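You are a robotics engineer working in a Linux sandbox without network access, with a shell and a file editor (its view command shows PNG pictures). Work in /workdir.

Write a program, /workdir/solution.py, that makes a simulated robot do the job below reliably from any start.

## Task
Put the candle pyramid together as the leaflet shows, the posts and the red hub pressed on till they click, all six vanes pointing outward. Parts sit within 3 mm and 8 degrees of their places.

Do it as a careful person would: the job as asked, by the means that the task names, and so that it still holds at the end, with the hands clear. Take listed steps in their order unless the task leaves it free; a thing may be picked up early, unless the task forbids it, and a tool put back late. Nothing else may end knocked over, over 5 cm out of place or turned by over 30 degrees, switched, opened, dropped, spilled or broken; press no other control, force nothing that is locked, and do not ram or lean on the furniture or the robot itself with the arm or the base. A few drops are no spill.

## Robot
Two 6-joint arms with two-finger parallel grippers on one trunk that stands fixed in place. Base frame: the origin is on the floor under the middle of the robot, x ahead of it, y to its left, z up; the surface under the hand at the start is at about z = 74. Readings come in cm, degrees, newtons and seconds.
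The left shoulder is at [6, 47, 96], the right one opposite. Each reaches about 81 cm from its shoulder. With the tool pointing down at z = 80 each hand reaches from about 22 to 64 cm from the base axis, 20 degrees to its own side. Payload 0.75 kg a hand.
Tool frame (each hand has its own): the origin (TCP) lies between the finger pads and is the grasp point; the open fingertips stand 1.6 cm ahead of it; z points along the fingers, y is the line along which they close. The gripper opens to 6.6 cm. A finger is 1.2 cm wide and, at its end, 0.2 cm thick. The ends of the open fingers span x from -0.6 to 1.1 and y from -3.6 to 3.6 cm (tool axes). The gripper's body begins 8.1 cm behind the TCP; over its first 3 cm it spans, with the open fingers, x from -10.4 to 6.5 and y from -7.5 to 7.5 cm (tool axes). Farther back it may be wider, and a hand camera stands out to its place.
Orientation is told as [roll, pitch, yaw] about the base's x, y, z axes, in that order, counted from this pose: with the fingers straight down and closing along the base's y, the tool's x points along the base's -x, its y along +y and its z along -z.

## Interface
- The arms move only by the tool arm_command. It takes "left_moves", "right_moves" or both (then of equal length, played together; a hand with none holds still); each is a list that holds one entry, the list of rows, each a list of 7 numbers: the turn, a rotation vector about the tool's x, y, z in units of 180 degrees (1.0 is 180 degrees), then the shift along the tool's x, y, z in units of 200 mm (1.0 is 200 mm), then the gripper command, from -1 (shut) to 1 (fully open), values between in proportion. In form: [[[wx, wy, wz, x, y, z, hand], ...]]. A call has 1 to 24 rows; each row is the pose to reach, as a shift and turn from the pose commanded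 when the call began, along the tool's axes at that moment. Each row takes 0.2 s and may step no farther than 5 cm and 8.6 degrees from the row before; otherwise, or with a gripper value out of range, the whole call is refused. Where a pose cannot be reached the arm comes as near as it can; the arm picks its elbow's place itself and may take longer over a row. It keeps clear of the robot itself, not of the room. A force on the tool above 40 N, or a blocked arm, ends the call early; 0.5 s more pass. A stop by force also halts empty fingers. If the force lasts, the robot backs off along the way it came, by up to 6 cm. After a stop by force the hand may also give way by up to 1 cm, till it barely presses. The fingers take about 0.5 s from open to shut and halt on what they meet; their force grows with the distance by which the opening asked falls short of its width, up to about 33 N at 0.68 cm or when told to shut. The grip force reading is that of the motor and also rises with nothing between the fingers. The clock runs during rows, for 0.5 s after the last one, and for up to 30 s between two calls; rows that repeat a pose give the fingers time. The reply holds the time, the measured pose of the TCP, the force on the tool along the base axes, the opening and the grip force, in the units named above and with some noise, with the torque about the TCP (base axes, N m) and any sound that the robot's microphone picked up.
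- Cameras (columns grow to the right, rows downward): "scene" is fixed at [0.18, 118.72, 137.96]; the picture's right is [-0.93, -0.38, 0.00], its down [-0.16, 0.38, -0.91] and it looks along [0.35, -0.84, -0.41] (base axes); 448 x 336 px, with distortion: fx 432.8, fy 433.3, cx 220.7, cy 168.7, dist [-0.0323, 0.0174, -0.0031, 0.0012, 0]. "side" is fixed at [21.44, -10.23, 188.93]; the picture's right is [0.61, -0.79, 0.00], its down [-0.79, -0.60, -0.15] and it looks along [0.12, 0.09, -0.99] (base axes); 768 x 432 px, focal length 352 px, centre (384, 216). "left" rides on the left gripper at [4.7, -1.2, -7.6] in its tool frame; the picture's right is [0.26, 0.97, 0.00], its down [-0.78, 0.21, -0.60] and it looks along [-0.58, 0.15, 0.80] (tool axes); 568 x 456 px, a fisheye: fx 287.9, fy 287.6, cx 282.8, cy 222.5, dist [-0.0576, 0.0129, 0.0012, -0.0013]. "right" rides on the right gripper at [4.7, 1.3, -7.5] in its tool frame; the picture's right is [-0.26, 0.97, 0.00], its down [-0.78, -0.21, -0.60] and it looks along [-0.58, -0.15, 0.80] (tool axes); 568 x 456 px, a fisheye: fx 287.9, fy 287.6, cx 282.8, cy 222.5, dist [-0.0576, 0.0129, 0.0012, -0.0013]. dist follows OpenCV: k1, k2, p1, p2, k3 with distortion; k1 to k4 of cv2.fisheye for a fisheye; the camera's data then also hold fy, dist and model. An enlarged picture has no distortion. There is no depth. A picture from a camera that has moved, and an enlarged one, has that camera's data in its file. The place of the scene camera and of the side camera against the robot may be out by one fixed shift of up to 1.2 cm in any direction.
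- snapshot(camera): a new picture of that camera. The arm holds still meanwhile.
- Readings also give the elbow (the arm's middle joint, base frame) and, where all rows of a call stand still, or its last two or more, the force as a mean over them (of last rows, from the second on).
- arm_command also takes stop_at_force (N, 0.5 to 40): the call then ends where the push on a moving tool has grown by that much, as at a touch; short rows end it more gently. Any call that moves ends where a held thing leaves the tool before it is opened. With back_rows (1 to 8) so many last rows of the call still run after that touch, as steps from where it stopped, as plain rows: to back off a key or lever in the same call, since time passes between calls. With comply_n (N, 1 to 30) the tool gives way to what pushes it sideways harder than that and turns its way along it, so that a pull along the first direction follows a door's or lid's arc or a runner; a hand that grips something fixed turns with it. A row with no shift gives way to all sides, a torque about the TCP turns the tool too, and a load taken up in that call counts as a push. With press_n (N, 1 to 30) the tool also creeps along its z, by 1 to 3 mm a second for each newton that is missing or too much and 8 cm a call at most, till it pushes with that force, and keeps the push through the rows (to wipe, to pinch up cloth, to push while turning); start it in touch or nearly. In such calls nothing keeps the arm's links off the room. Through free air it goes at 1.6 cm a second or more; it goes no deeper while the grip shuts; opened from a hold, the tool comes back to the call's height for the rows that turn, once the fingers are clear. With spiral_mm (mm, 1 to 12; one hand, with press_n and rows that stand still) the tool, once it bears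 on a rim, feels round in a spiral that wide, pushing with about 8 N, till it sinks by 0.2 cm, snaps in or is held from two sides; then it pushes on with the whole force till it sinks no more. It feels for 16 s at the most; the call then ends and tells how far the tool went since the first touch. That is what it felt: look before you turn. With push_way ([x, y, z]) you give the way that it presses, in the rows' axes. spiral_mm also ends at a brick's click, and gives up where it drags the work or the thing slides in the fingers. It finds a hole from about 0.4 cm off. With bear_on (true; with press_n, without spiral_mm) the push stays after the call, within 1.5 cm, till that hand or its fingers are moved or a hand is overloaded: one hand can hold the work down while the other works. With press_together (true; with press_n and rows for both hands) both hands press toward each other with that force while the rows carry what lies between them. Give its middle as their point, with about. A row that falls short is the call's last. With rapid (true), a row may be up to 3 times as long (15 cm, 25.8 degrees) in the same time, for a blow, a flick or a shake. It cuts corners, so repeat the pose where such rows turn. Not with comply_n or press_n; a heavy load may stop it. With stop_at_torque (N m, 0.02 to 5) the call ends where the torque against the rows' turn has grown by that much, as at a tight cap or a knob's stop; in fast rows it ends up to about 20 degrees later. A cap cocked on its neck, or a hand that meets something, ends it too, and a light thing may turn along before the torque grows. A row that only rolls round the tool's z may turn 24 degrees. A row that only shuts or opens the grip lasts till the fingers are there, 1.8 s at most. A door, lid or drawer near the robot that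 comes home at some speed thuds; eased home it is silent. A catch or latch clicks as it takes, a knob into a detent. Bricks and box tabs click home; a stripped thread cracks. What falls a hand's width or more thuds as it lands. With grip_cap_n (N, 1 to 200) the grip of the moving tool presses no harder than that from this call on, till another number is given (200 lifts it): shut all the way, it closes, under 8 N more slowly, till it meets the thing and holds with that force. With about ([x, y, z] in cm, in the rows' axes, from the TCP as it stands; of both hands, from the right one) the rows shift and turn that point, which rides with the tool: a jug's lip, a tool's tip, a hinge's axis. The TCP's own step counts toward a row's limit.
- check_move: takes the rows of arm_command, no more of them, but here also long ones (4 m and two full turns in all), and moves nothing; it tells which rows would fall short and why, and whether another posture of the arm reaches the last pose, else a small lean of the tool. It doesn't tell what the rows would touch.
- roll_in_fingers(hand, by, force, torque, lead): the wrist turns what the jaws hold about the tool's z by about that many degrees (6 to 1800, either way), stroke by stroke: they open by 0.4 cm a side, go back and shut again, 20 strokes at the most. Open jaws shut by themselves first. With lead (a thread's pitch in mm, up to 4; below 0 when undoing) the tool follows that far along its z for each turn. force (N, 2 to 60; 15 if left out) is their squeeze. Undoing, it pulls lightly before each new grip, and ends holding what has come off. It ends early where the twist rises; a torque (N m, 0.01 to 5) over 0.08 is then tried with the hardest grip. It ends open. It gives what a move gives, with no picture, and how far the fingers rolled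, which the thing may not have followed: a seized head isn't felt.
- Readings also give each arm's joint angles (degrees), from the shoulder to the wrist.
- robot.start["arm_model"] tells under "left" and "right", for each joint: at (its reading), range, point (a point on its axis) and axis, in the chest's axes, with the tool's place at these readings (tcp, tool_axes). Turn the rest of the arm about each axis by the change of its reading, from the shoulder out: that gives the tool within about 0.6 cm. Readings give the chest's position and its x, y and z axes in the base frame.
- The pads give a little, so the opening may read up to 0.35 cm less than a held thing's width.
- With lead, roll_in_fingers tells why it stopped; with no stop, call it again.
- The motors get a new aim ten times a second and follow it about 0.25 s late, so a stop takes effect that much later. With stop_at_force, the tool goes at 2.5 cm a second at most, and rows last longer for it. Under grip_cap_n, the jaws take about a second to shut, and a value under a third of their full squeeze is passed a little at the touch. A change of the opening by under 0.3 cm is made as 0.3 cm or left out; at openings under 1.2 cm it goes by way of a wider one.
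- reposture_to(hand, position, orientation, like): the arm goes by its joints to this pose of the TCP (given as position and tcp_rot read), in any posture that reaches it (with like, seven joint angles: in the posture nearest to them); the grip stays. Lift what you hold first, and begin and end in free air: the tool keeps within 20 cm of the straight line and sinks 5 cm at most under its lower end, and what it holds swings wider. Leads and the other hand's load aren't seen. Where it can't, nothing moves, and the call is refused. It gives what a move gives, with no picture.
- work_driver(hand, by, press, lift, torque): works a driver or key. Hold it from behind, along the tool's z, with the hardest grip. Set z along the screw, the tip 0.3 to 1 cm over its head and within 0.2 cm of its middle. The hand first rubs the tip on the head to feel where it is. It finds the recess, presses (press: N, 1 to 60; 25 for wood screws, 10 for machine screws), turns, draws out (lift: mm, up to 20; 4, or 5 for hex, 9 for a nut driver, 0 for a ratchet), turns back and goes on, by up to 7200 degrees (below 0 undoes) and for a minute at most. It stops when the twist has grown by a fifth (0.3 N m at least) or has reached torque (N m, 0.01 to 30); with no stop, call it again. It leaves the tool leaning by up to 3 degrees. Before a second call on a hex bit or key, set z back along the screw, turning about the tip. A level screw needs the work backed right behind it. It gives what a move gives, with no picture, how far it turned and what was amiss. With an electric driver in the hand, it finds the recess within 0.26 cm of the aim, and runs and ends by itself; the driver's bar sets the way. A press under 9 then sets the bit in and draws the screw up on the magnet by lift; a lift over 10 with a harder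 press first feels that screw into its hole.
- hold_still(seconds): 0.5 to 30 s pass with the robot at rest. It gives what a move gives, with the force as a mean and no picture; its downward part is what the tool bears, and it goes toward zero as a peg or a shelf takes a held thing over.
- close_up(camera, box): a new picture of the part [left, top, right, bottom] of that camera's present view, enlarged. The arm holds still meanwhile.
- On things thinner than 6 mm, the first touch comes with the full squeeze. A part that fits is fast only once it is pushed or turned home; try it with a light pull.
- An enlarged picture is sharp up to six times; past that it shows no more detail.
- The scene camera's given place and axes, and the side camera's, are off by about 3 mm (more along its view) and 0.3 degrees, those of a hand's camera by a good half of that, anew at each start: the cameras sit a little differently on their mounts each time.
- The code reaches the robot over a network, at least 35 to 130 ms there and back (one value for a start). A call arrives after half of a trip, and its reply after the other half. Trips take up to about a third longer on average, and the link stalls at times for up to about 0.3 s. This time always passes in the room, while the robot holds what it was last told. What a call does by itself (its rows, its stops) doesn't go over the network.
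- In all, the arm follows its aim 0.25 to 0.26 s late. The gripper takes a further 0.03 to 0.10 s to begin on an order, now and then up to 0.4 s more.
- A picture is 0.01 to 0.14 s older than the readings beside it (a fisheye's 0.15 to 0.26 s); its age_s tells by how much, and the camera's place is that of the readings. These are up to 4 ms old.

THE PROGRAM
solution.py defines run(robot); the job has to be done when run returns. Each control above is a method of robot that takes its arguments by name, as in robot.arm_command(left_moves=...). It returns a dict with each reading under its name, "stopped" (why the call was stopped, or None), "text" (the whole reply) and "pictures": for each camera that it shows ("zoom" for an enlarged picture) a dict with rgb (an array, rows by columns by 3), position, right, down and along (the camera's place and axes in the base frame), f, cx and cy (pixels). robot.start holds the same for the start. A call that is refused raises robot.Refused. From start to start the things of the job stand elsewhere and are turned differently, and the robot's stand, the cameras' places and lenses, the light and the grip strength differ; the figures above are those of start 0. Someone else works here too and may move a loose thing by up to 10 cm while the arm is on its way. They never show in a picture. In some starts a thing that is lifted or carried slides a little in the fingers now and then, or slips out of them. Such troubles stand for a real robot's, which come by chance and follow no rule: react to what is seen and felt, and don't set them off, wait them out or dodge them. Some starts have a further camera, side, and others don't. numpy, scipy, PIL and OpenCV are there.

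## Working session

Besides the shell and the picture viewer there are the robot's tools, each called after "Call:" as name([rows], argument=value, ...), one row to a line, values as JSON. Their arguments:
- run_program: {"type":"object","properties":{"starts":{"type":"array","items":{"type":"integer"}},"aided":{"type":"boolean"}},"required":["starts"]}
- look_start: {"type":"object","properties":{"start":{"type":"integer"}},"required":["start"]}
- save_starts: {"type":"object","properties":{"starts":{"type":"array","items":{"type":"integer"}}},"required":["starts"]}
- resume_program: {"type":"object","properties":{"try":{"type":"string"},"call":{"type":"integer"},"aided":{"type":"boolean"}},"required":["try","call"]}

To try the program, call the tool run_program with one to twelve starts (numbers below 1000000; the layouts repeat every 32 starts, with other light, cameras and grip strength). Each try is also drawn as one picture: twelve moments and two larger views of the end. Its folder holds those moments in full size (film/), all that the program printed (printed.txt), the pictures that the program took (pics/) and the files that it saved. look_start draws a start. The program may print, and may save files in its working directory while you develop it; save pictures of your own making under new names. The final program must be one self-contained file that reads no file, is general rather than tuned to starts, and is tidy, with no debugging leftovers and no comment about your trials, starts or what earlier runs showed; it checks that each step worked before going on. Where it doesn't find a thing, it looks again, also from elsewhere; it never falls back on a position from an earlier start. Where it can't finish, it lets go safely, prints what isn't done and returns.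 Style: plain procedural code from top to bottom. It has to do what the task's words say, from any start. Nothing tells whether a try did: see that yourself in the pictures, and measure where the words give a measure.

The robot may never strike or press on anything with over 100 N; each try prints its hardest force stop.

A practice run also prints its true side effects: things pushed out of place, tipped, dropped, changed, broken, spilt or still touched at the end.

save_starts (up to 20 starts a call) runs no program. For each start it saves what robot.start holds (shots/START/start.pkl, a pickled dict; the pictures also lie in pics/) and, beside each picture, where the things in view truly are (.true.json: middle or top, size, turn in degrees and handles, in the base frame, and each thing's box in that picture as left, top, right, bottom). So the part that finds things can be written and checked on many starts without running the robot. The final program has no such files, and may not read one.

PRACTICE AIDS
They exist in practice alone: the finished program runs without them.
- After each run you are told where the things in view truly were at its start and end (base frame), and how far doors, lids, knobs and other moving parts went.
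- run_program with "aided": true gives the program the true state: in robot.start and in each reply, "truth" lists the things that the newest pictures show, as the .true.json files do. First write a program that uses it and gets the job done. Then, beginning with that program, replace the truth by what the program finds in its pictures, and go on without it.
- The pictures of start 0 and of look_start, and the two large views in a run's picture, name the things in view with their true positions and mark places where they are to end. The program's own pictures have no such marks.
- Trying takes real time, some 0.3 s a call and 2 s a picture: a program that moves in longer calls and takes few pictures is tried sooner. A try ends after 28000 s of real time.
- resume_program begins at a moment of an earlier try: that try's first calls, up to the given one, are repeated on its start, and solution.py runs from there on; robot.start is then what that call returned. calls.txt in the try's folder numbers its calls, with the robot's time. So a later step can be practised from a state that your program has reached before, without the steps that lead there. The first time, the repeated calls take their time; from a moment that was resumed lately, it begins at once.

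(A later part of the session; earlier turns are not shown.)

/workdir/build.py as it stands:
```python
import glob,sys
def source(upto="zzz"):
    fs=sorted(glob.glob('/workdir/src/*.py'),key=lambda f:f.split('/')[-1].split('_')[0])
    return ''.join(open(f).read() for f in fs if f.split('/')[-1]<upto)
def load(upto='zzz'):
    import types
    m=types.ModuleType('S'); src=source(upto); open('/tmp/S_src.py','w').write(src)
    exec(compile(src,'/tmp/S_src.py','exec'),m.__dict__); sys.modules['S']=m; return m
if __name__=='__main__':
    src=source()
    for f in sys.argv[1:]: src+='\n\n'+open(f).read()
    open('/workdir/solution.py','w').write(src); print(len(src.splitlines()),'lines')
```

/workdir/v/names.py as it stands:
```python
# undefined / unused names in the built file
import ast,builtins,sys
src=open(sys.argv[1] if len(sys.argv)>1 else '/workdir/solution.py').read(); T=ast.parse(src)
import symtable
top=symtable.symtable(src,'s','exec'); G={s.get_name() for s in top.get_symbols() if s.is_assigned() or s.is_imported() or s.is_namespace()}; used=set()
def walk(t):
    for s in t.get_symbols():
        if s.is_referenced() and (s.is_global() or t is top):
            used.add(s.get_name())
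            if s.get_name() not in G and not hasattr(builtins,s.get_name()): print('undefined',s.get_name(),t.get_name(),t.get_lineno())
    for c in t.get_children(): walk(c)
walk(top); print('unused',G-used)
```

```bash
cd /workdir && cat src/n_survey.py; sed -n 86,135p src/d_parts.py; python3 build.py; awk 'length>130{n++} length>125{m++} length>120{k++} END{print n,m,k}' solution.py
```

```text
# ------------------------------------------------------------ looking over the table

TABLE_SPOTS = np.array([(x, y, 76) for x in range(26, 81, 6) for y in range(-54, 49, 6)], float)
# Till the leaflet is found, it may stand anywhere behind this.
FAR_WALL = cloud_of([box_corners((64, 66), (-120, 60), (92, 108))], 1.5)
BASE_RIM = np.array([polar(11, bearing) for bearing in range(0, 360, 30)])


def new_world(robot):
    return Record(robot=robot, arms={side: new_arm(robot, side) for side in ("left", "right")}, parts=[], fixtures=FAR_WALL,
                  table=TABLE_HEIGHT, unknown=0, chance=np.random.default_rng(0), tuning=np.zeros(24), spoiled={})


def missing(world, kind):
    """How many parts of the kind are unknown or lost."""
    return len(STEPS[kind].seats) - sum(part.kind == kind and not (part.lost and is_loose(part)) for part in world.parts)


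def lookouts(world, arm, points, count, distances, ways):
    """Postures from which the camera sees the points from new sides; ways lists from where they were seen."""
    chance, room = world.chance, room_for(world, arm)
    room.table += world.unknown
    turns = np.array([tool_turn(*angles) for angles in chance.uniform((-15, -180, -45), (55, 180, 45), (5000, 3))])
    sights = turns @ SIGHT
    eyes = chance.choice(points, len(turns)) - sights * chance.uniform(*distances, (len(turns), 1))
    poses = np.array([frame(eye - R @ arm.mount[:3, 3], R) for eye, R in zip(eyes, turns)])
    q, strain = easiest_postures(arm.shoulder, poses)
    easy = (strain < 1.5) & (poses[:, 2, 3] > room.table + 3) & (eyes[:, 0] > 20)
    q, eyes, sights = q[easy], eyes[easy], sights[easy]
    toward, nearness = unit(points - eyes[:, None]), distances[0] / norm(points - eyes[:, None], axis=2)
    worth = ((toward * sights[:, None]).sum(2) > 0.93) * np.minimum(1.4 * nearness, 1) ** 2
    chosen, usable = [], np.ones(len(q), bool)
    while len(chosen) < count and usable.any():
        novelty = np.min([norm(toward - way, axis=2) for way in ways] + [np.full(worth.shape, 0.6)], 0)
        seen = sum(way.any(1) for way in ways)
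        k = np.argmax(usable * (0.01 + (worth * novelty / (1 + seen) ** 1.5).sum(1)))
        usable[k] = False
        if all(arm_gap(r, arm, q[k], FULL_OPENING, arm.load) > 2.4 for r in (room, *sweep_of_vanes(world))):
            chosen.append(q[k])
            ways.append(toward[k] * (worth[k] > 0)[:, None])
    return chosen


def tour(world, arm, points, count, distances, ways, framed=None):
    """Takes pictures of the points from many sides, keeping above the height that a missing part may have."""
    world.unknown = max([np.ptp(SOLIDS[kind].corners, axis=0).max() + 1.5 for kind in STEPS if missing(world, kind)], default=0)
    if not other_arm(world, arm).load:
        park(world, other_arm(world, arm))
    stops, views = lookouts(world, arm, points, count, distances, ways), []
    while stops:
        q = stops.pop(np.argmin([travel(arm, arm.q, stop) for stop in stops]))
        if go(world, arm, q, None if arm.load else FULL_OPENING):
            views.append(look(arm, framed))
            mask_fingers(views[-1])
    world.unknown = 0
    return views


def balance_white(arm, views):
    """Takes the colour cast out of a camera's pictures, by the mat."""
    pixels = np.hstack([view.rgb[::6, ::6] * view.gains for view in views])
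    colour = np.median(pixels[likeness(tones(pixels), PAINT_TABLE[PAINTS.index("mat")]) > 0.5], 0)
    gains = np.clip(np.nan_to_num(MAT_COLOUR * colour[1] / colour, nan=1), 0.9, 1.1).astype(np.float32)
    arm.gains = arm.gains * gains
    for view in views:
        view.gains = arm.gains


def spot_base(views):
    """Where a brown disc of the base's size lies, or None."""
    brown = paint_field(views, TABLE_HEIGHT)[PAINTS.index("brown"), round(BASE_TOP / LAYER)]
    radius = norm(np.mgrid[-55:56, -55:56], axis=0) * CELL
    disc, beside = radius < 10, (radius > 13) & (radius < 16)
    fitting = cv2.filter2D(brown.copy(), -1, disc / disc.sum() - beside / beside.sum())
    cell = np.array(np.unravel_index(fitting.argmax(), fitting.shape))
    return frame([*(FIELD_CORNER + CELL * cell), TABLE_HEIGHT + BASE_TOP]) if fitting.max() > 0.4 else None


def tune_by_base(world, views, base):
    """Calibrates the arms by the views that show the base. Returns its pose, or None if too few do."""
    S, slack = SHAPES["base"], (4, 4, 6, 2, 2, 2)
    shares = [in_sight(view, project(view, apply(base, BASE_RIM))).mean() for view in views]
    showing = [views[k] for k in np.argsort(shares)[::-1] if shares[k] > 0.4]
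    bearings = [bearing_of(best_spin([view], S, fit([view], [guess(S, slide(view, S, base, 6), slack)]).pose, (), 60)[:3, 0])
                for view in showing[:7]]
    base = base @ spin(min(bearings, key=lambda b: abs(wrap(np.subtract(bearings, b), 120)).sum(), default=0) * EZ)
    for reach in (6, 2):
        fits = [(view, fit([view], [guess(S, slide(view, S, base, reach), slack)])) for view in showing]
        sightings = [sighting(view, found) for view, found in fits if found.score > 0.45]
        if any(sum(s.arm is arm for s in sightings) < 4 for arm in world.arms.values()):
            return None
        base = calibrate(world, sightings, base)
        for view in views:
            locate(view)
    return base


def note_fixtures(world, views, field):
    """Finds the mat, the leaflet and the racks. The bench to the right of the mat holds someone else's things."""
    world.mat = mat_of(field)
    for kind in ("leaflet", *RACKS):
        world.parts += [new_part(kind, found.pose) for found in find(world, views, field, kind, LYING[kind][0])]
    front, right = world.mat[0]
    bench = np.array([(x, right - beyond, world.table + z) for x in (front, 85)
                      for beyond, z in ((5.8, 0), (5.8, 3), (8.3, 8), (30, 8), (30, 0))])
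    world.fixtures = np.vstack([cloud_of([bench], 0.8)] + [FAR_WALL] * (first_of(world, "leaflet") is None))


def refit_racks(world, views):
    """Once it is known what lies on a rack, its size and its ends show better."""
    for rack in [part for part in world.parts if part.kind in RACKS]:
        starts = [rack.pose @ frame(shift * EX) for shift in sorted(np.arange(-9, 9.1, 1.2), key=abs)]
        known = [part for part in world.parts if part is not rack]
        fits = {kind: best_fit(world, views, kind, starts, known) for kind in RACKS}
        rack.kind = max(fits, key=lambda kind: fits[kind].score)
        rack.pose = fits[rack.kind].pose


def take_stock(world, views):
    """Adds the things that the views show and that are not yet known. Returns whether all are known."""
    field = paint_field(views, world.table)
    if len(world.parts) == 1:
        note_fixtures(world, views, field)
    for kind, in_view in [*zip(STEPS, STEPS), ("vane", "vane head")]:
        lost = [part for part in world.parts if part.kind == kind and part.lost and is_loose(part)]
        for found in find(world, views, field, in_view, missing(world, kind)) if missing(world, kind) else []:
            if lost:
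                lost.sort(key=lambda part: norm(part.pose[:3, 3] - found.pose[:3, 3]))
                part = lost.pop(0)
                part.pose, part.lost = found.pose, False
            else:
                world.parts.append(new_part(kind, found.pose))
    return not any(missing(world, kind) for kind in STEPS)


def survey(world):
    """Looks over the table, calibrates by the base, and finds the parts. Returns whether the base was found."""
    views, ways = [], []
    for _ in range(3):
        for arm in world.arms.values():
            new = tour(world, arm, TABLE_SPOTS, 12, (30, 44), ways)
            if new:
                balance_white(arm, new)
            views += new
        base = None if world.parts else spot_base(views)
        if base is not None:
            for arm in list(world.arms.values())[::-1]:
                views += tour(world, arm, base[None, :3, 3], 5, (28, 50), [], apply(base, BASE_RIM))
            base = tune_by_base(world, views, base)
            world.parts = [] if base is None else [new_part("base", base)]
        if world.parts and take_stock(world, views):
            break
    refit_racks(world, views)
    return bool(world.parts)
MIDDLES = {"base": ORIGIN, "turntable": 3 * EZ, "tree": 2.4 * EZ, "post": 6.7 * EZ, "crown": EZ, "hub": EZ,
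           "vane": np.array([3.0, 0, 1.1]), "candle": 3.6 * EZ, "vane head": 0.6 * EZ, "leaflet": 2 * EX + 3 * EZ,
           "wide rack": EZ, "long rack": EZ}


def ring(radius, z, count, first=0.0):
    return [spin((first + 360 * k / count) * EZ) @ frame([radius, 0, z]) for k in range(count)]


# In the leaflet's order: the part by which the seats are found, the seats on it, and how deep a part goes in.
STEPS = {
    "turntable": Record(parent="base", seats=ring(0, 0.4, 1), depth=1.4),
    "tree": Record(parent="turntable", seats=ring(3.3, DISC_TOP, 3), depth=1.0),
    "post": Record(parent="base", seats=ring(7.2, 0, 3), depth=1.33),
    "crown": Record(parent="base", seats=ring(0, POST_HEIGHT, 1), depth=1.35),
    "hub": Record(parent="base", seats=ring(0, 0.4 + SHAFT_RING, 1), depth=1.1),
    "vane": Record(parent="hub", seats=ring(3.2, HUB_TOP, 6), depth=1.2),
    "candle": Record(parent="base", seats=ring(8.8, 0.21, 3, 60), depth=1.29),
}


def first_of(world, kind):
    return next((part for part in world.parts if part.kind == kind), None)


def carrier_of(world, kind):
    return first_of(world, STEPS[kind].parent)


def is_loose(part):
    return part.kind != "base" and not part.parent and not part.holder


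def hangs(part):
    """Whether a vane's blade hangs down into the gap beside the mat."""
    return part.kind == "vane" and is_loose(part) and part.pose[2, 0] < -0.9 and part.pose[2, 3] < TABLE_HEIGHT + 3


def is_seated(part):
    return part is not None and (part.kind == "base" or part.parent is not None)


def riders(world, carrier):
    """All parts that sit on the carrier, directly or not."""
    return [rider for part in world.parts if part.parent is carrier for rider in [part] + riders(world, part)]


def free_seats(world, kind):
    taken = [part.seat[:3, 3] for part in world.parts if part.kind == kind and part.parent]
    return [seat for seat in STEPS[kind].seats if all(norm(seat[:3, 3] - spot) > 1 for spot in taken)]
2588 lines
8 22 57
```

```bash
cd /workdir && tar czf /tmp/bak/src_1250.tgz src v/*.py && python3 v/names.py; python3 build.py v/dev.py && wc -l solution.py && ls runs | tail -30 && ls STOP 2>/dev/null; df -h /workdir | tail -1
```

```text
unused {'run', 'MEETING_SPOTS'}
2735 lines
2735 solution.py
042_start66
042_start67
042_start68
042_start69
042_start73
042_start85
042_start86
042_start90
042_start92
043_start92
044_start92
045_start92
046_start92
047_start92
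048_start92
049_start9
050_start85
051_start100
051_start105
051_start70
051_start71
051_start72
051_start74
051_start75
051_start76
051_start77
051_start78
051_start79
051_start98
052_start75
/dev/vda        252G   13G   69G  16% /
```

Call:
run_program(starts=[107,130,108,124,117,80,81,82,83,84,87,88])

```text
start 107: the program ran to its end; ended at 1638 s after 888 calls; force stops 0; side effects: none; picture: runs/053_start107/film.png
truly, at the start (base frame, cm): pyramid base middle [42.0, -7.3, 75.9], turned 0.0 degrees; turntable middle [56.4, 12.7, 83.3], turned 147.0 degrees; fir tree middle [25.0, 35.5, 77.4], turned 172.0 degrees; candle middle [28.5, -36.3, 77.7], turned -90.0 degrees; fir tree middle [25.6, 30.3, 77.4], turned -82.0 degrees; candle middle [28.5, -41.8, 77.7], turned -90.0 degrees; fir tree middle [23.7, -5.0, 77.4], turned -145.0 degrees; candle middle [28.5, -47.3, 77.7], turned -90.0 degrees; three-armed crown middle [59.2, 29.4, 75.3], turned 113.0 degrees; vane middle [44.8, -31.5, 75.1], turned -18.0 degrees; vane middle [65.3, -39.2, 75.1], turned -23.0 degrees; vane middle [57.6, -32.4, 75.1], turned -22.0 degrees; vane middle [37.3, -38.4, 75.6], turned -32.0 degrees; vane middle [55.9, -47.0, 75.1], turned -101.0 degrees; vane middle [46.5, -52.7, 75.1], turned -112.0 degrees; post middle [31.0, 31.7, 82.4], turned -90.0 degrees
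truly, at the end (base frame, cm): pyramid base middle [42.0, -7.1, 75.9], turned 1.0 degrees; turntable middle [42.0, -7.1, 85.2], turned -9.0 degrees; fir tree middle [40.9, -4.1, 80.8], turned 131.0 degrees; candle middle [33.3, -7.3, 80.2], turned -130.0 degrees; fir tree middle [39.9, -9.7, 80.8], turned 133.0 degrees; candle middle [46.3, 0.6, 80.2], turned 164.0 degrees; fir tree middle [45.3, -7.7, 80.8], turned 128.0 degrees; candle middle [46.6, -14.6, 80.2], turned -149.0 degrees; three-armed crown middle [41.1, -5.7, 91.2], turned 121.0 degrees; vane middle [37.5, -12.7, 95.9], turned -130.0 degrees; vane middle [39.5, -0.4, 95.9], turned 110.0 degrees; vane middle [35.0, -5.9, 95.9], turned 170.0 degrees; vane middle [46.6, -1.7, 95.9], turned 50.0 degrees; vane middle [44.5, -13.8, 95.9], turned -70.0 degrees; vane middle [49.1, -8.3, 95.9], turned -10.0 degrees; post middle [49.2, -7.0, 83.3], turned -149.0 degrees
The pyramid is put together.

start 130: the program ran to its end; ended at 2120 s after 1135 calls; force stops 0; side effects: none; picture: runs/053_start130/film.png
truly, at the start (base frame, cm): pyramid base middle [52.5, -8.3, 75.9], turned -4.0 degrees; turntable middle [55.0, 13.2, 84.2], turned -90.0 degrees; fir tree middle [29.8, 6.4, 77.4], turned -22.0 degrees; candle middle [33.5, -36.3, 77.7], turned -90.0 degrees; fir tree middle [43.2, 24.1, 77.4], turned 67.0 degrees; candle middle [33.5, -41.8, 77.7], turned -90.0 degrees; fir tree middle [29.5, 19.5, 77.4], turned 30.0 degrees; candle middle [33.5, -47.3, 77.7], turned -90.0 degrees; three-armed crown middle [66.3, 29.5, 75.3], turned -12.0 degrees; vane middle [53.1, -31.8, 75.1], turned -151.0 degrees; vane middle [57.1, -25.7, 75.5], turned 8.0 degrees; vane middle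 [40.4, -42.7, 75.1], turned -80.0 degrees; vane middle [32.2, -15.7, 75.1], turned 36.0 degrees; vane middle [32.3, -51.9, 75.1], turned 166.0 degrees; vane middle [70.3, -36.5, 75.1], turned -100.0 degrees; post middle [36.0, 31.7, 82.4], turned -90.0 degrees
truly, at the end (base frame, cm): pyramid base middle [52.5, -8.4, 75.9], turned -4.0 degrees; turntable middle [52.5, -8.4, 85.2], turned -65.0 degrees; fir tree middle [53.8, -11.4, 80.8], turned -55.0 degrees; candle middle [43.7, -7.7, 80.2], turned 25.0 degrees; fir tree middle [49.2, -8.1, 80.8], turned 180.0 degrees; candle middle [57.4, -1.1, 80.2], turned -6.0 degrees; fir tree middle [54.4, -5.7, 80.8], turned 70.0 degrees; candle middle [56.3, -16.3, 80.2], turned -174.0 degrees; three-armed crown middle [54.1, -8.6, 91.2], turned -5.0 degrees; vane middle [46.0, -5.3, 95.9], turned 154.0 degrees; vane middle [58.4, -4.3, 95.9], turned 34.0 degrees; vane middle [53.0, -15.5, 95.9], turned -86.0 degrees; vane middle [58.9, -11.5, 95.9], turned -26.0 degrees; vane middle [46.6, -12.4, 95.9], turned -146.0 degrees; vane middle [51.9, -1.3, 95.9], turned 94.0 degrees; post middle [48.4, -14.3, 83.3], turned -110.0 degrees
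The pyramid is put together.

start 108: the program ran to its end; ended at 1536 s after 849 calls; force stops 0; side effects: none; picture: runs/053_start108/film.png
truly, at the start (base frame, cm): pyramid base middle [52.8, 2.8, 75.9], turned 1.0 degrees; turntable middle [60.0, 23.2, 84.2], turned -90.0 degrees; fir tree middle [35.7, 39.0, 77.4], turned 155.0 degrees; candle middle [38.5, -26.3, 77.7], turned -90.0 degrees; fir tree middle [35.4, 29.9, 77.4], turned -86.0 degrees; candle middle [38.5, -31.8, 77.7], turned -90.0 degrees; fir tree middle [37.9, -0.1, 77.4], turned 161.0 degrees; candle middle [38.5, -37.3, 77.7], turned -90.0 degrees; three-armed crown middle [53.4, 41.9, 75.3], turned 158.0 degrees; vane middle [50.1, -21.5, 75.1], turned 55.0 degrees; vane middle [72.3, -22.1, 75.1], turned -120.0 degrees; vane middle [56.6, -12.0, 75.2], turned -179.0 degrees; vane middle [50.3, -43.7, 75.1], turned -111.0 degrees; vane middle [44.4, -32.9, 75.1], turned -107.0 degrees; vane middle [64.0, -32.7, 76.3], turned -90.0 degrees; post middle [41.0, 41.7, 82.4], turned -90.0 degrees
truly, at the end (base frame, cm): pyramid base middle [53.0, 2.7, 75.9], turned 2.0 degrees; turntable middle [53.0, 2.8, 85.2], turned 120.0 degrees; fir tree middle [51.3, -0.2, 80.8], turned -83.0 degrees; candle middle [57.6, -4.8, 80.2], turned 36.0 degrees; fir tree middle [51.2, 5.6, 80.8], turned -151.0 degrees; candle middle [57.1, 10.5, 80.2], turned -1.0 degrees; fir tree middle [56.3, 2.8, 80.8], turned 47.0 degrees; candle middle [44.2, 2.5, 80.2], turned -99.0 degrees; three-armed crown middle [54.6, 2.9, 91.2], turned 2.0 degrees; vane middle [53.4, -4.4, 95.9], turned -86.0 degrees; vane middle [47.0, -1.2, 95.9], turned -146.0 degrees; vane middle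 [52.5, 9.9, 95.9], turned 94.0 degrees; vane middle [59.4, -0.4, 95.9], turned -26.0 degrees; vane middle [46.5, 5.9, 95.9], turned 154.0 degrees; vane middle [58.9, 6.7, 95.9], turned 34.0 degrees; post middle [49.2, 8.9, 83.3], turned -131.0 degrees
The pyramid is put together.

start 124: the program ran to its end; ended at 1364 s after 746 calls; force stops 1, the hardest at 40 N; side effects: none; picture: runs/053_start124/film.png
truly, at the start (base frame, cm): pyramid base middle [53.6, -2.3, 75.9], turned 7.0 degrees; turntable middle [65.0, 18.2, 84.2], turned -90.0 degrees; fir tree middle [39.8, 38.6, 77.4], turned -75.0 degrees; candle middle [43.5, -31.3, 77.7], turned -90.0 degrees; fir tree middle [38.2, 12.9, 77.4], turned 179.0 degrees; candle middle [43.5, -36.8, 77.7], turned -90.0 degrees; fir tree middle [52.9, 24.7, 77.4], turned -78.0 degrees; candle middle [43.5, -42.3, 77.7], turned -90.0 degrees; three-armed crown middle [65.7, 33.5, 75.3], turned 83.0 degrees; vane middle [54.7, -32.6, 75.3], turned 27.0 degrees; vane middle [61.0, -22.0, 75.5], turned 74.0 degrees; vane middle [69.0, -23.2, 76.3], turned -90.0 degrees; vane middle [65.0, -45.7, 75.1], turned -132.0 degrees; vane middle [78.1, -31.2, 75.1], turned -54.0 degrees; vane middle [65.3, -34.2, 75.5], turned -138.0 degrees; post middle [46.0, 36.7, 82.4], turned -90.0 degrees
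truly, at the end (base frame, cm): pyramid base middle [53.6, -2.3, 75.9], turned 6.0 degrees; turntable middle [53.5, -2.3, 85.2], turned -139.0 degrees; fir tree middle [52.8, 0.9, 80.8], turned -145.0 degrees; candle middle [43.5, -31.3, 77.7], turned -90.0 degrees; fir tree middle [51.0, -4.5, 80.8], turned 143.0 degrees; candle middle [43.5, -36.8, 77.7], turned -90.0 degrees; fir tree middle [56.6, -3.4, 80.8], turned 87.0 degrees; candle middle [43.5, -42.3, 77.7], turned -90.0 degrees; three-armed crown middle [55.2, -2.0, 91.2], turned 6.0 degrees; vane middle [48.8, 3.1, 95.9], turned 131.0 degrees; vane middle [46.5, -3.7, 95.9], turned -169.0 degrees; vane middle [69.2, -23.2, 76.4], turned -88.0 degrees; vane middle [55.8, 4.5, 95.9], turned 71.0 degrees; vane middle [78.1, -31.2, 75.1], turned -54.0 degrees; vane middle [65.3, -34.2, 75.5], turned -138.0 degrees; post middle [60.7, -1.5, 83.3], turned -129.0 degrees
stopped by request at 12 parts

start 117: the program ran to its end; ended at 1770 s after 946 calls; force stops 0; side effects: none; picture: runs/053_start117/film.png
truly, at the start (base frame, cm): pyramid base middle [47.0, -2.3, 75.9], turned 0.0 degrees; turntable middle [58.6, 16.9, 83.8], turned 162.0 degrees; fir tree middle [47.1, 17.8, 77.4], turned -45.0 degrees; candle middle [33.5, -31.3, 77.7], turned -90.0 degrees; fir tree middle [31.8, -4.6, 77.4], turned -68.0 degrees; candle middle [33.5, -36.8, 77.7], turned -90.0 degrees; fir tree middle [43.6, 33.2, 77.4], turned 77.0 degrees; candle middle [33.5, -42.3, 77.7], turned -90.0 degrees; three-armed crown middle [57.5, 33.8, 75.3], turned 9.0 degrees; vane middle [45.0, -23.2, 76.3], turned -90.0 degrees; vane middle [63.9, -1.4, 75.1], turned 91.0 degrees; vane middle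 [57.1, -26.5, 75.2], turned 4.0 degrees; vane middle [65.8, -42.0, 75.1], turned -37.0 degrees; vane middle [39.2, -40.1, 75.1], turned -114.0 degrees; vane middle [48.8, -34.9, 75.5], turned 26.0 degrees; post middle [36.0, 36.7, 82.4], turned -90.0 degrees
truly, at the end (base frame, cm): pyramid base middle [46.8, -2.2, 75.9], turned 0.0 degrees; turntable middle [46.9, -2.2, 85.2], turned -138.0 degrees; fir tree middle [50.0, -3.2, 80.8], turned 30.0 degrees; candle middle [33.5, -31.3, 77.7], turned -90.0 degrees; fir tree middle [44.4, -4.4, 80.8], turned 35.0 degrees; candle middle [33.5, -36.8, 77.7], turned -90.0 degrees; fir tree middle [46.2, 1.0, 80.8], turned -166.0 degrees; candle middle [33.5, -42.3, 77.7], turned -90.0 degrees; three-armed crown middle [48.5, -2.1, 91.2], turned 0.0 degrees; vane middle [52.9, -6.1, 95.9], turned -33.0 degrees; vane middle [60.0, -3.7, 75.3], turned 90.0 degrees; vane middle [46.5, -9.3, 95.9], turned -93.0 degrees; vane middle [40.5, -5.4, 95.9], turned -153.0 degrees; vane middle [40.9, 1.7, 95.9], turned 147.0 degrees; vane middle [47.3, 4.9, 95.9], turned 87.0 degrees; post middle [54.0, -2.2, 83.3], turned -151.0 degrees
stopped by request at 14 parts

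start 80: the program ran to its end; ended at 1663 s after 924 calls; force stops 0; side effects: none; picture: runs/053_start80/film.png
truly, at the start (base frame, cm): pyramid base middle [49.9, 3.5, 75.9], turned 1.0 degrees; turntable middle [54.2, 28.7, 83.3], turned 64.0 degrees; fir tree middle [36.0, 39.0, 77.4], turned 168.0 degrees; candle middle [38.5, -26.3, 77.7], turned -90.0 degrees; fir tree middle [34.6, 32.3, 77.4], turned -171.0 degrees; candle middle [38.5, -31.8, 77.7], turned -90.0 degrees; fir tree middle [34.6, 11.0, 77.4], turned -142.0 degrees; candle middle [38.5, -37.3, 77.7], turned -90.0 degrees; three-armed crown middle [54.0, 43.9, 75.3], turned 165.0 degrees; vane middle [46.7, -30.1, 75.0], turned -67.0 degrees; vane middle [56.4, -14.8, 75.5], turned 91.0 degrees; vane middle [66.7, -11.5, 75.3], turned -99.0 degrees; vane middle [49.8, -44.0, 75.1], turned -128.0 degrees; vane middle [64.0, -28.4, 75.5], turned -84.0 degrees; vane middle [70.6, -41.9, 75.3], turned 146.0 degrees; post middle [41.0, 41.7, 82.4], turned -90.0 degrees
truly, at the end (base frame, cm): pyramid base middle [49.8, 3.5, 75.9], turned 2.0 degrees; turntable middle [49.8, 3.6, 85.2], turned -104.0 degrees; fir tree middle [53.0, 4.5, 80.8], turned 52.0 degrees; candle middle [41.0, 3.3, 80.2], turned 20.0 degrees; fir tree middle [49.0, 0.3, 80.8], turned -3.0 degrees; candle middle [54.4, -3.9, 80.2], turned 32.0 degrees; fir tree middle [47.4, 5.8, 80.8], turned 142.0 degrees; candle middle [54.0, 11.3, 80.2], turned 16.0 degrees; three-armed crown middle [48.9, 5.0, 91.2], turned 122.0 degrees; vane middle [47.1, 10.2, 95.9], turned 112.0 degrees; vane middle [42.7, 4.6, 95.9], turned 172.0 degrees; vane middle [54.2, 9.2, 95.9], turned 52.0 degrees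; vane middle [56.9, 2.5, 95.9], turned -8.0 degrees; vane middle [45.4, -2.1, 95.9], turned -128.0 degrees; vane middle [52.5, -3.1, 95.9], turned -68.0 degrees; post middle [46.1, 9.7, 83.3], turned -105.0 degrees
The pyramid is put together.

start 81: the program ran to its end; ended at 1617 s after 899 calls; force stops 0; side effects: none; picture: runs/053_start81/film.png
truly, at the start (base frame, cm): pyramid base middle [51.7, -1.8, 75.9], turned 0.0 degrees; turntable middle [49.1, 19.4, 83.8], turned -88.0 degrees; fir tree middle [29.3, 33.3, 77.4], turned -6.0 degrees; candle middle [33.5, -31.3, 77.7], turned -90.0 degrees; fir tree middle [35.8, -2.8, 77.4], turned 149.0 degrees; candle middle [33.5, -36.8, 77.7], turned -90.0 degrees; fir tree middle [72.0, 22.7, 77.4], turned -87.0 degrees; candle middle [33.5, -42.3, 77.7], turned -90.0 degrees; three-armed crown middle [58.3, 35.9, 75.3], turned 109.0 degrees; vane middle [74.0, -33.0, 75.1], turned 5.0 degrees; vane middle [51.9, -19.3, 75.5], turned 66.0 degrees; vane middle [59.0, -23.2, 76.3], turned -90.0 degrees; vane middle [43.4, -39.5, 75.1], turned -29.0 degrees; vane middle [54.2, -34.1, 75.4], turned -76.0 degrees; vane middle [38.9, -49.0, 75.1], turned -142.0 degrees; post middle [36.0, 36.7, 82.4], turned -90.0 degrees
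truly, at the end (base frame, cm): pyramid base middle [51.6, -1.9, 75.9], turned -1.0 degrees; turntable middle [51.6, -1.9, 85.2], turned 67.0 degrees; fir tree middle [48.3, -2.3, 80.8], turned 116.0 degrees; candle middle [42.9, -1.7, 80.2], turned 49.0 degrees; fir tree middle [53.6, -4.5, 80.8], turned -95.0 degrees; candle middle [55.9, -9.6, 80.2], turned 50.0 degrees; fir tree middle [52.8, 1.2, 80.8], turned 148.0 degrees; candle middle [56.1, 5.6, 80.2], turned -53.0 degrees; three-armed crown middle [50.7, -0.4, 91.2], turned 119.0 degrees; vane middle [50.1, -8.9, 95.9], turned -102.0 degrees; vane middle [44.8, -4.1, 95.9], turned -162.0 degrees; vane middle [46.3, 2.9, 95.9], turned 138.0 degrees; vane middle [56.9, -6.7, 95.9], turned -42.0 degrees; vane middle [53.1, 5.1, 95.9], turned 78.0 degrees; vane middle [58.4, 0.3, 95.9], turned 18.0 degrees; post middle [47.9, -8.1, 83.3], turned -81.0 degrees
The pyramid is put together.

start 82: the program ran to its end; ended at 1725 s after 1004 calls; force stops 0; side effects: none; picture: runs/053_start82/film.png
truly, at the start (base frame, cm): pyramid base middle [50.3, -1.3, 75.9], turned -9.0 degrees; turntable middle [55.0, 18.2, 84.2], turned -90.0 degrees; fir tree middle [31.2, -0.4, 77.4], turned -57.0 degrees; candle middle [33.5, -31.3, 77.7], turned -90.0 degrees; fir tree middle [30.3, -8.4, 77.4], turned -60.0 degrees; candle middle [33.5, -36.8, 77.7], turned -90.0 degrees; fir tree middle [46.1, 14.8, 77.4], turned -138.0 degrees; candle middle [33.5, -42.3, 77.7], turned -90.0 degrees; three-armed crown middle [70.8, 36.9, 75.3], turned 74.0 degrees; vane middle [45.0, -23.2, 76.3], turned -90.0 degrees; vane middle [52.8, -22.3, 75.3], turned 148.0 degrees; vane middle [65.8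, -28.3, 75.1], turned -160.0 degrees; vane middle [40.4, -34.5, 75.3], turned 118.0 degrees; vane middle [51.5, -41.9, 75.1], turned -122.0 degrees; vane middle [71.1, -36.2, 75.1], turned 173.0 degrees; post middle [36.0, 36.7, 82.4], turned -90.0 degrees
truly, at the end (base frame, cm): pyramid base middle [50.3, -1.9, 75.9], turned -12.0 degrees; turntable middle [50.3, -1.9, 85.2], turned 132.0 degrees; fir tree middle [53.6, -1.2, 80.8], turned -122.0 degrees; candle middle [41.7, 0.0, 80.2], turned 38.0 degrees; fir tree middle [48.1, 0.6, 80.8], turned 96.0 degrees; candle middle [53.1, -10.2, 80.2], turned 58.0 degrees; fir tree middle [49.2, -5.1, 80.8], turned 56.0 degrees; candle middle [56.2, 4.7, 80.2], turned -22.0 degrees; three-armed crown middle [52.0, -2.3, 91.2], turned -11.0 degrees; vane middle [54.6, 3.8, 95.9], turned 53.0 degrees; vane middle [47.5, 4.7, 95.9], turned 113.0 degrees; vane middle [46.0, -7.6, 95.9], turned -127.0 degrees; vane middle [53.1, -8.5, 95.9], turned -67.0 degrees; vane middle [57.4, -2.8, 95.9], turned -7.0 degrees; vane middle [43.2, -1.0, 95.9], turned 173.0 degrees; post middle [45.5, -7.3, 83.4], turned -47.0 degrees
Not done: 2 x click

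start 83: the program ran to its end; ended at 1552 s after 854 calls; force stops 0; side effects: none; picture: runs/053_start83/film.png
truly, at the start (base frame, cm): pyramid base middle [44.1, -6.5, 75.9], turned -6.0 degrees; turntable middle [44.4, 14.7, 83.8], turned -9.0 degrees; fir tree middle [27.9, 3.1, 77.4], turned 140.0 degrees; candle middle [28.5, -36.3, 77.7], turned -90.0 degrees; fir tree middle [60.2, 15.6, 77.4], turned -26.0 degrees; candle middle [28.5, -41.8, 77.7], turned -90.0 degrees; fir tree middle [37.1, 27.5, 77.4], turned 60.0 degrees; candle middle [28.5, -47.3, 77.7], turned -90.0 degrees; three-armed crown middle [54.0, 31.1, 75.3], turned 104.0 degrees; vane middle [39.2, -40.2, 75.3], turned -73.0 degrees; vane middle [40.5, -53.5, 75.1], turned -116.0 degrees; vane middle [41.6, -24.5, 75.5], turned -136.0 degrees; vane middle [61.6, -40.5, 75.1], turned -51.0 degrees; vane middle [47.0, -42.7, 76.3], turned -90.0 degrees; vane middle [52.3, -29.2, 75.5], turned 73.0 degrees; post middle [31.0, 31.7, 82.4], turned -90.0 degrees
truly, at the end (base frame, cm): pyramid base middle [43.7, -6.2, 75.9], turned -10.0 degrees; turntable middle [43.7, -6.2, 85.2], turned -102.0 degrees; fir tree middle [46.9, -5.2, 80.8], turned -91.0 degrees; candle middle [49.3, 0.6, 80.2], turned -100.0 degrees; fir tree middle [43.0, -9.5, 80.8], turned 121.0 degrees; candle middle [35.1, -4.6, 80.2], turned -142.0 degrees; fir tree middle [41.3, -4.0, 80.8], turned -151.0 degrees; candle middle [46.8, -14.4, 80.2], turned -159.0 degrees; three-armed crown middle [43.1, -4.5, 91.2], turned 111.0 degrees; vane middle [36.7, -5.0, 95.9], turned 171.0 degrees; vane middle [41.2, 0.5, 95.9], turned 111.0 degrees; vane middle [48.2, -0.7, 95.9],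 turned 51.0 degrees; vane middle [39.2, -11.7, 95.9], turned -129.0 degrees; vane middle [50.8, -7.4, 95.9], turned -9.0 degrees; vane middle [46.3, -12.9, 95.9], turned -69.0 degrees; post middle [39.1, -11.7, 83.3], turned -87.0 degrees
The pyramid is put together.

start 84: the program ran to its end; ended at 1750 s after 1001 calls; force stops 0; side effects: none; picture: runs/053_start84/film.png
truly, at the start (base frame, cm): pyramid base middle [52.0, 2.7, 75.9], turned 0.0 degrees; turntable middle [56.5, 22.2, 83.8], turned -25.0 degrees; fir tree middle [32.3, 36.4, 77.4], turned -118.0 degrees; candle middle [38.5, -26.3, 77.7], turned -90.0 degrees; fir tree middle [35.7, 43.1, 77.4], turned -161.0 degrees; candle middle [38.5, -31.8, 77.7], turned -90.0 degrees; fir tree middle [37.8, 5.6, 77.4], turned -90.0 degrees; candle middle [38.5, -37.3, 77.7], turned -90.0 degrees; three-armed crown middle [69.1, 40.1, 75.3], turned 92.0 degrees; vane middle [50.0, -18.2, 76.3], turned -90.0 degrees; vane middle [57.0, -18.2, 76.3], turned -90.0 degrees; vane middle [47.2, -33.4, 75.1], turned -159.0 degrees; vane middle [53.9, -44.3, 75.1], turned -100.0 degrees; vane middle [73.2, -31.6, 75.1], turned -57.0 degrees; vane middle [70.9, -40.9, 75.1], turned 2.0 degrees; post middle [41.0, 41.7, 82.4], turned -90.0 degrees
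truly, at the end (base frame, cm): pyramid base middle [52.0, 2.7, 75.9], turned 0.0 degrees; turntable middle [52.0, 2.7, 85.2], turned -47.0 degrees; fir tree middle [52.9, 5.9, 80.8], turned 171.0 degrees; candle middle [56.4, 10.3, 80.2], turned -11.0 degrees; fir tree middle [54.3, 0.3, 80.8], turned 55.0 degrees; candle middle [56.4, -4.9, 80.2], turned -70.0 degrees; fir tree middle [48.7, 1.9, 80.8], turned -157.0 degrees; candle middle [43.2, 2.8, 80.2], turned -60.0 degrees; three-armed crown middle [53.6, 2.7, 91.2], turned 0.0 degrees; vane middle [47.8, 8.5, 95.9], turned 125.0 degrees; vane middle [44.8, 2.0, 95.9], turned -175.0 degrees; vane middle [59.1, 3.4, 95.9], turned 5.0 degrees; vane middle [54.9, 9.2, 95.9], turned 65.0 degrees; vane middle [56.1, -3.1, 95.9], turned -55.0 degrees; vane middle [49.0, -3.8, 95.9], turned -115.0 degrees; post middle [48.4, -3.5, 83.3], turned 162.0 degrees
The pyramid is put together.

start 87: the program ran to its end; ended at 1759 s after 1020 calls; force stops 0; side effects: none; picture: runs/053_start87/film.png
truly, at the start (base frame, cm): pyramid base middle [54.0, -2.9, 75.9], turned 1.0 degrees; turntable middle [55.7, 17.2, 83.3], turned 127.0 degrees; fir tree middle [38.7, 13.8, 77.4], turned 125.0 degrees; candle middle [38.5, -31.3, 77.7], turned -90.0 degrees; fir tree middle [36.6, 4.1, 77.4], turned 7.0 degrees; candle middle [38.5, -36.8, 77.7], turned -90.0 degrees; fir tree middle [70.2, 22.6, 77.4], turned -71.0 degrees; candle middle [38.5, -42.3, 77.7], turned -90.0 degrees; three-armed crown middle [67.0, 37.9, 75.3], turned 157.0 degrees; vane middle [47.3, -21.4, 75.0], turned -29.0 degrees; vane middle [44.0, -30.3, 75.3], turned 92.0 degrees; vane middle [61.3, -16.8, 75.2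], turned -23.0 degrees; vane middle [52.1, -37.8, 75.6], turned 43.0 degrees; vane middle [40.5, -49.5, 70.7], turned -159.0 degrees; vane middle [67.2, -34.7, 75.3], turned -174.0 degrees; post middle [41.0, 36.7, 82.4], turned -90.0 degrees
truly, at the end (base frame, cm): pyramid base middle [53.9, -2.8, 75.9], turned 0.0 degrees; turntable middle [53.8, -2.8, 85.2], turned 69.0 degrees; fir tree middle [55.1, 0.3, 80.8], turned -10.0 degrees; candle middle [45.1, -2.8, 80.2], turned -115.0 degrees; fir tree middle [50.6, -3.4, 80.8], turned -41.0 degrees; candle middle [58.3, -10.4, 80.2], turned -31.0 degrees; fir tree middle [55.9, -5.4, 80.8], turned 142.0 degrees; candle middle [58.2, 4.9, 80.2], turned -7.0 degrees; three-armed crown middle [53.0, -1.4, 91.2], turned 120.0 degrees; vane middle [55.9, 4.0, 95.9], turned 73.0 degrees; vane middle [60.8, -1.2, 95.9], turned 13.0 degrees; vane middle [46.9, -4.4, 95.9], turned -167.0 degrees; vane middle [49.0, 2.4, 95.9], turned 133.0 degrees; vane middle [51.8, -9.6, 95.9], turned -107.0 degrees; vane middle [58.7, -8.0, 95.9], turned -47.0 degrees; post middle [50.3, -9.0, 83.3], turned -110.0 degrees
The pyramid is put together.

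start 88: the program ran to its end; ended at 2076 s after 1152 calls; force stops 0; side effects: none; picture: runs/053_start88/film.png
truly, at the start (base frame, cm): pyramid base middle [42.0, -2.3, 75.9], turned 0.0 degrees; turntable middle [50.0, 18.2, 84.2], turned -90.0 degrees; fir tree middle [40.5, 25.4, 77.4], turned -147.0 degrees; candle middle [28.5, -31.3, 77.7], turned -90.0 degrees; fir tree middle [39.9, 12.0, 77.4], turned -175.0 degrees; candle middle [28.5, -36.8, 77.7], turned -90.0 degrees; fir tree middle [42.6, 37.0, 77.4], turned 16.0 degrees; candle middle [28.5, -42.3, 77.7], turned -90.0 degrees; three-armed crown middle [59.0, 36.3, 75.3], turned 37.0 degrees; vane middle [57.3, -36.6, 75.3], turned 151.0 degrees; vane middle [47.0, -23.2, 76.3], turned -90.0 degrees; vane middle [45.8, -42.8, 75.1], turned -68.0 degrees; vane middle [55.2, -20.6, 75.4], turned -91.0 degrees; vane middle [35.5, -42.0, 75.1], turned 137.0 degrees; vane middle [25.2, -8.8, 75.1], turned 99.0 degrees; post middle [31.0, 36.7, 82.4], turned -90.0 degrees
truly, at the end (base frame, cm): pyramid base middle [42.0, -2.2, 75.9], turned 1.0 degrees; turntable middle [42.0, -2.3, 85.2], turned 82.0 degrees; fir tree middle [38.9, -3.4, 80.8], turned 66.0 degrees; candle middle [46.5, -9.8, 80.2], turned -174.0 degrees; fir tree middle [42.5, 1.0, 80.8], turned 32.0 degrees; candle middle [33.3, -2.3, 80.2], turned -130.0 degrees; fir tree middle [44.6, -4.3, 80.8], turned -152.0 degrees; candle middle [46.3, 5.4, 80.2], turned 134.0 degrees; three-armed crown middle [43.8, -2.3, 91.2], turned 1.0 degrees; vane middle [37.5, -7.8, 95.9], turned -129.0 degrees; vane middle [46.5, 3.3, 95.9], turned 51.0 degrees; vane middle [44.6, -8.9, 95.9], turned -69.0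 degrees; vane middle [39.5, 4.4, 95.9], turned 111.0 degrees; vane middle [49.1, -3.3, 95.9], turned -9.0 degrees; vane middle [34.9, -1.1, 95.9], turned 171.0 degrees; post middle [38.4, 4.0, 83.3], turned -130.0 degrees
The pyramid is put together.
```

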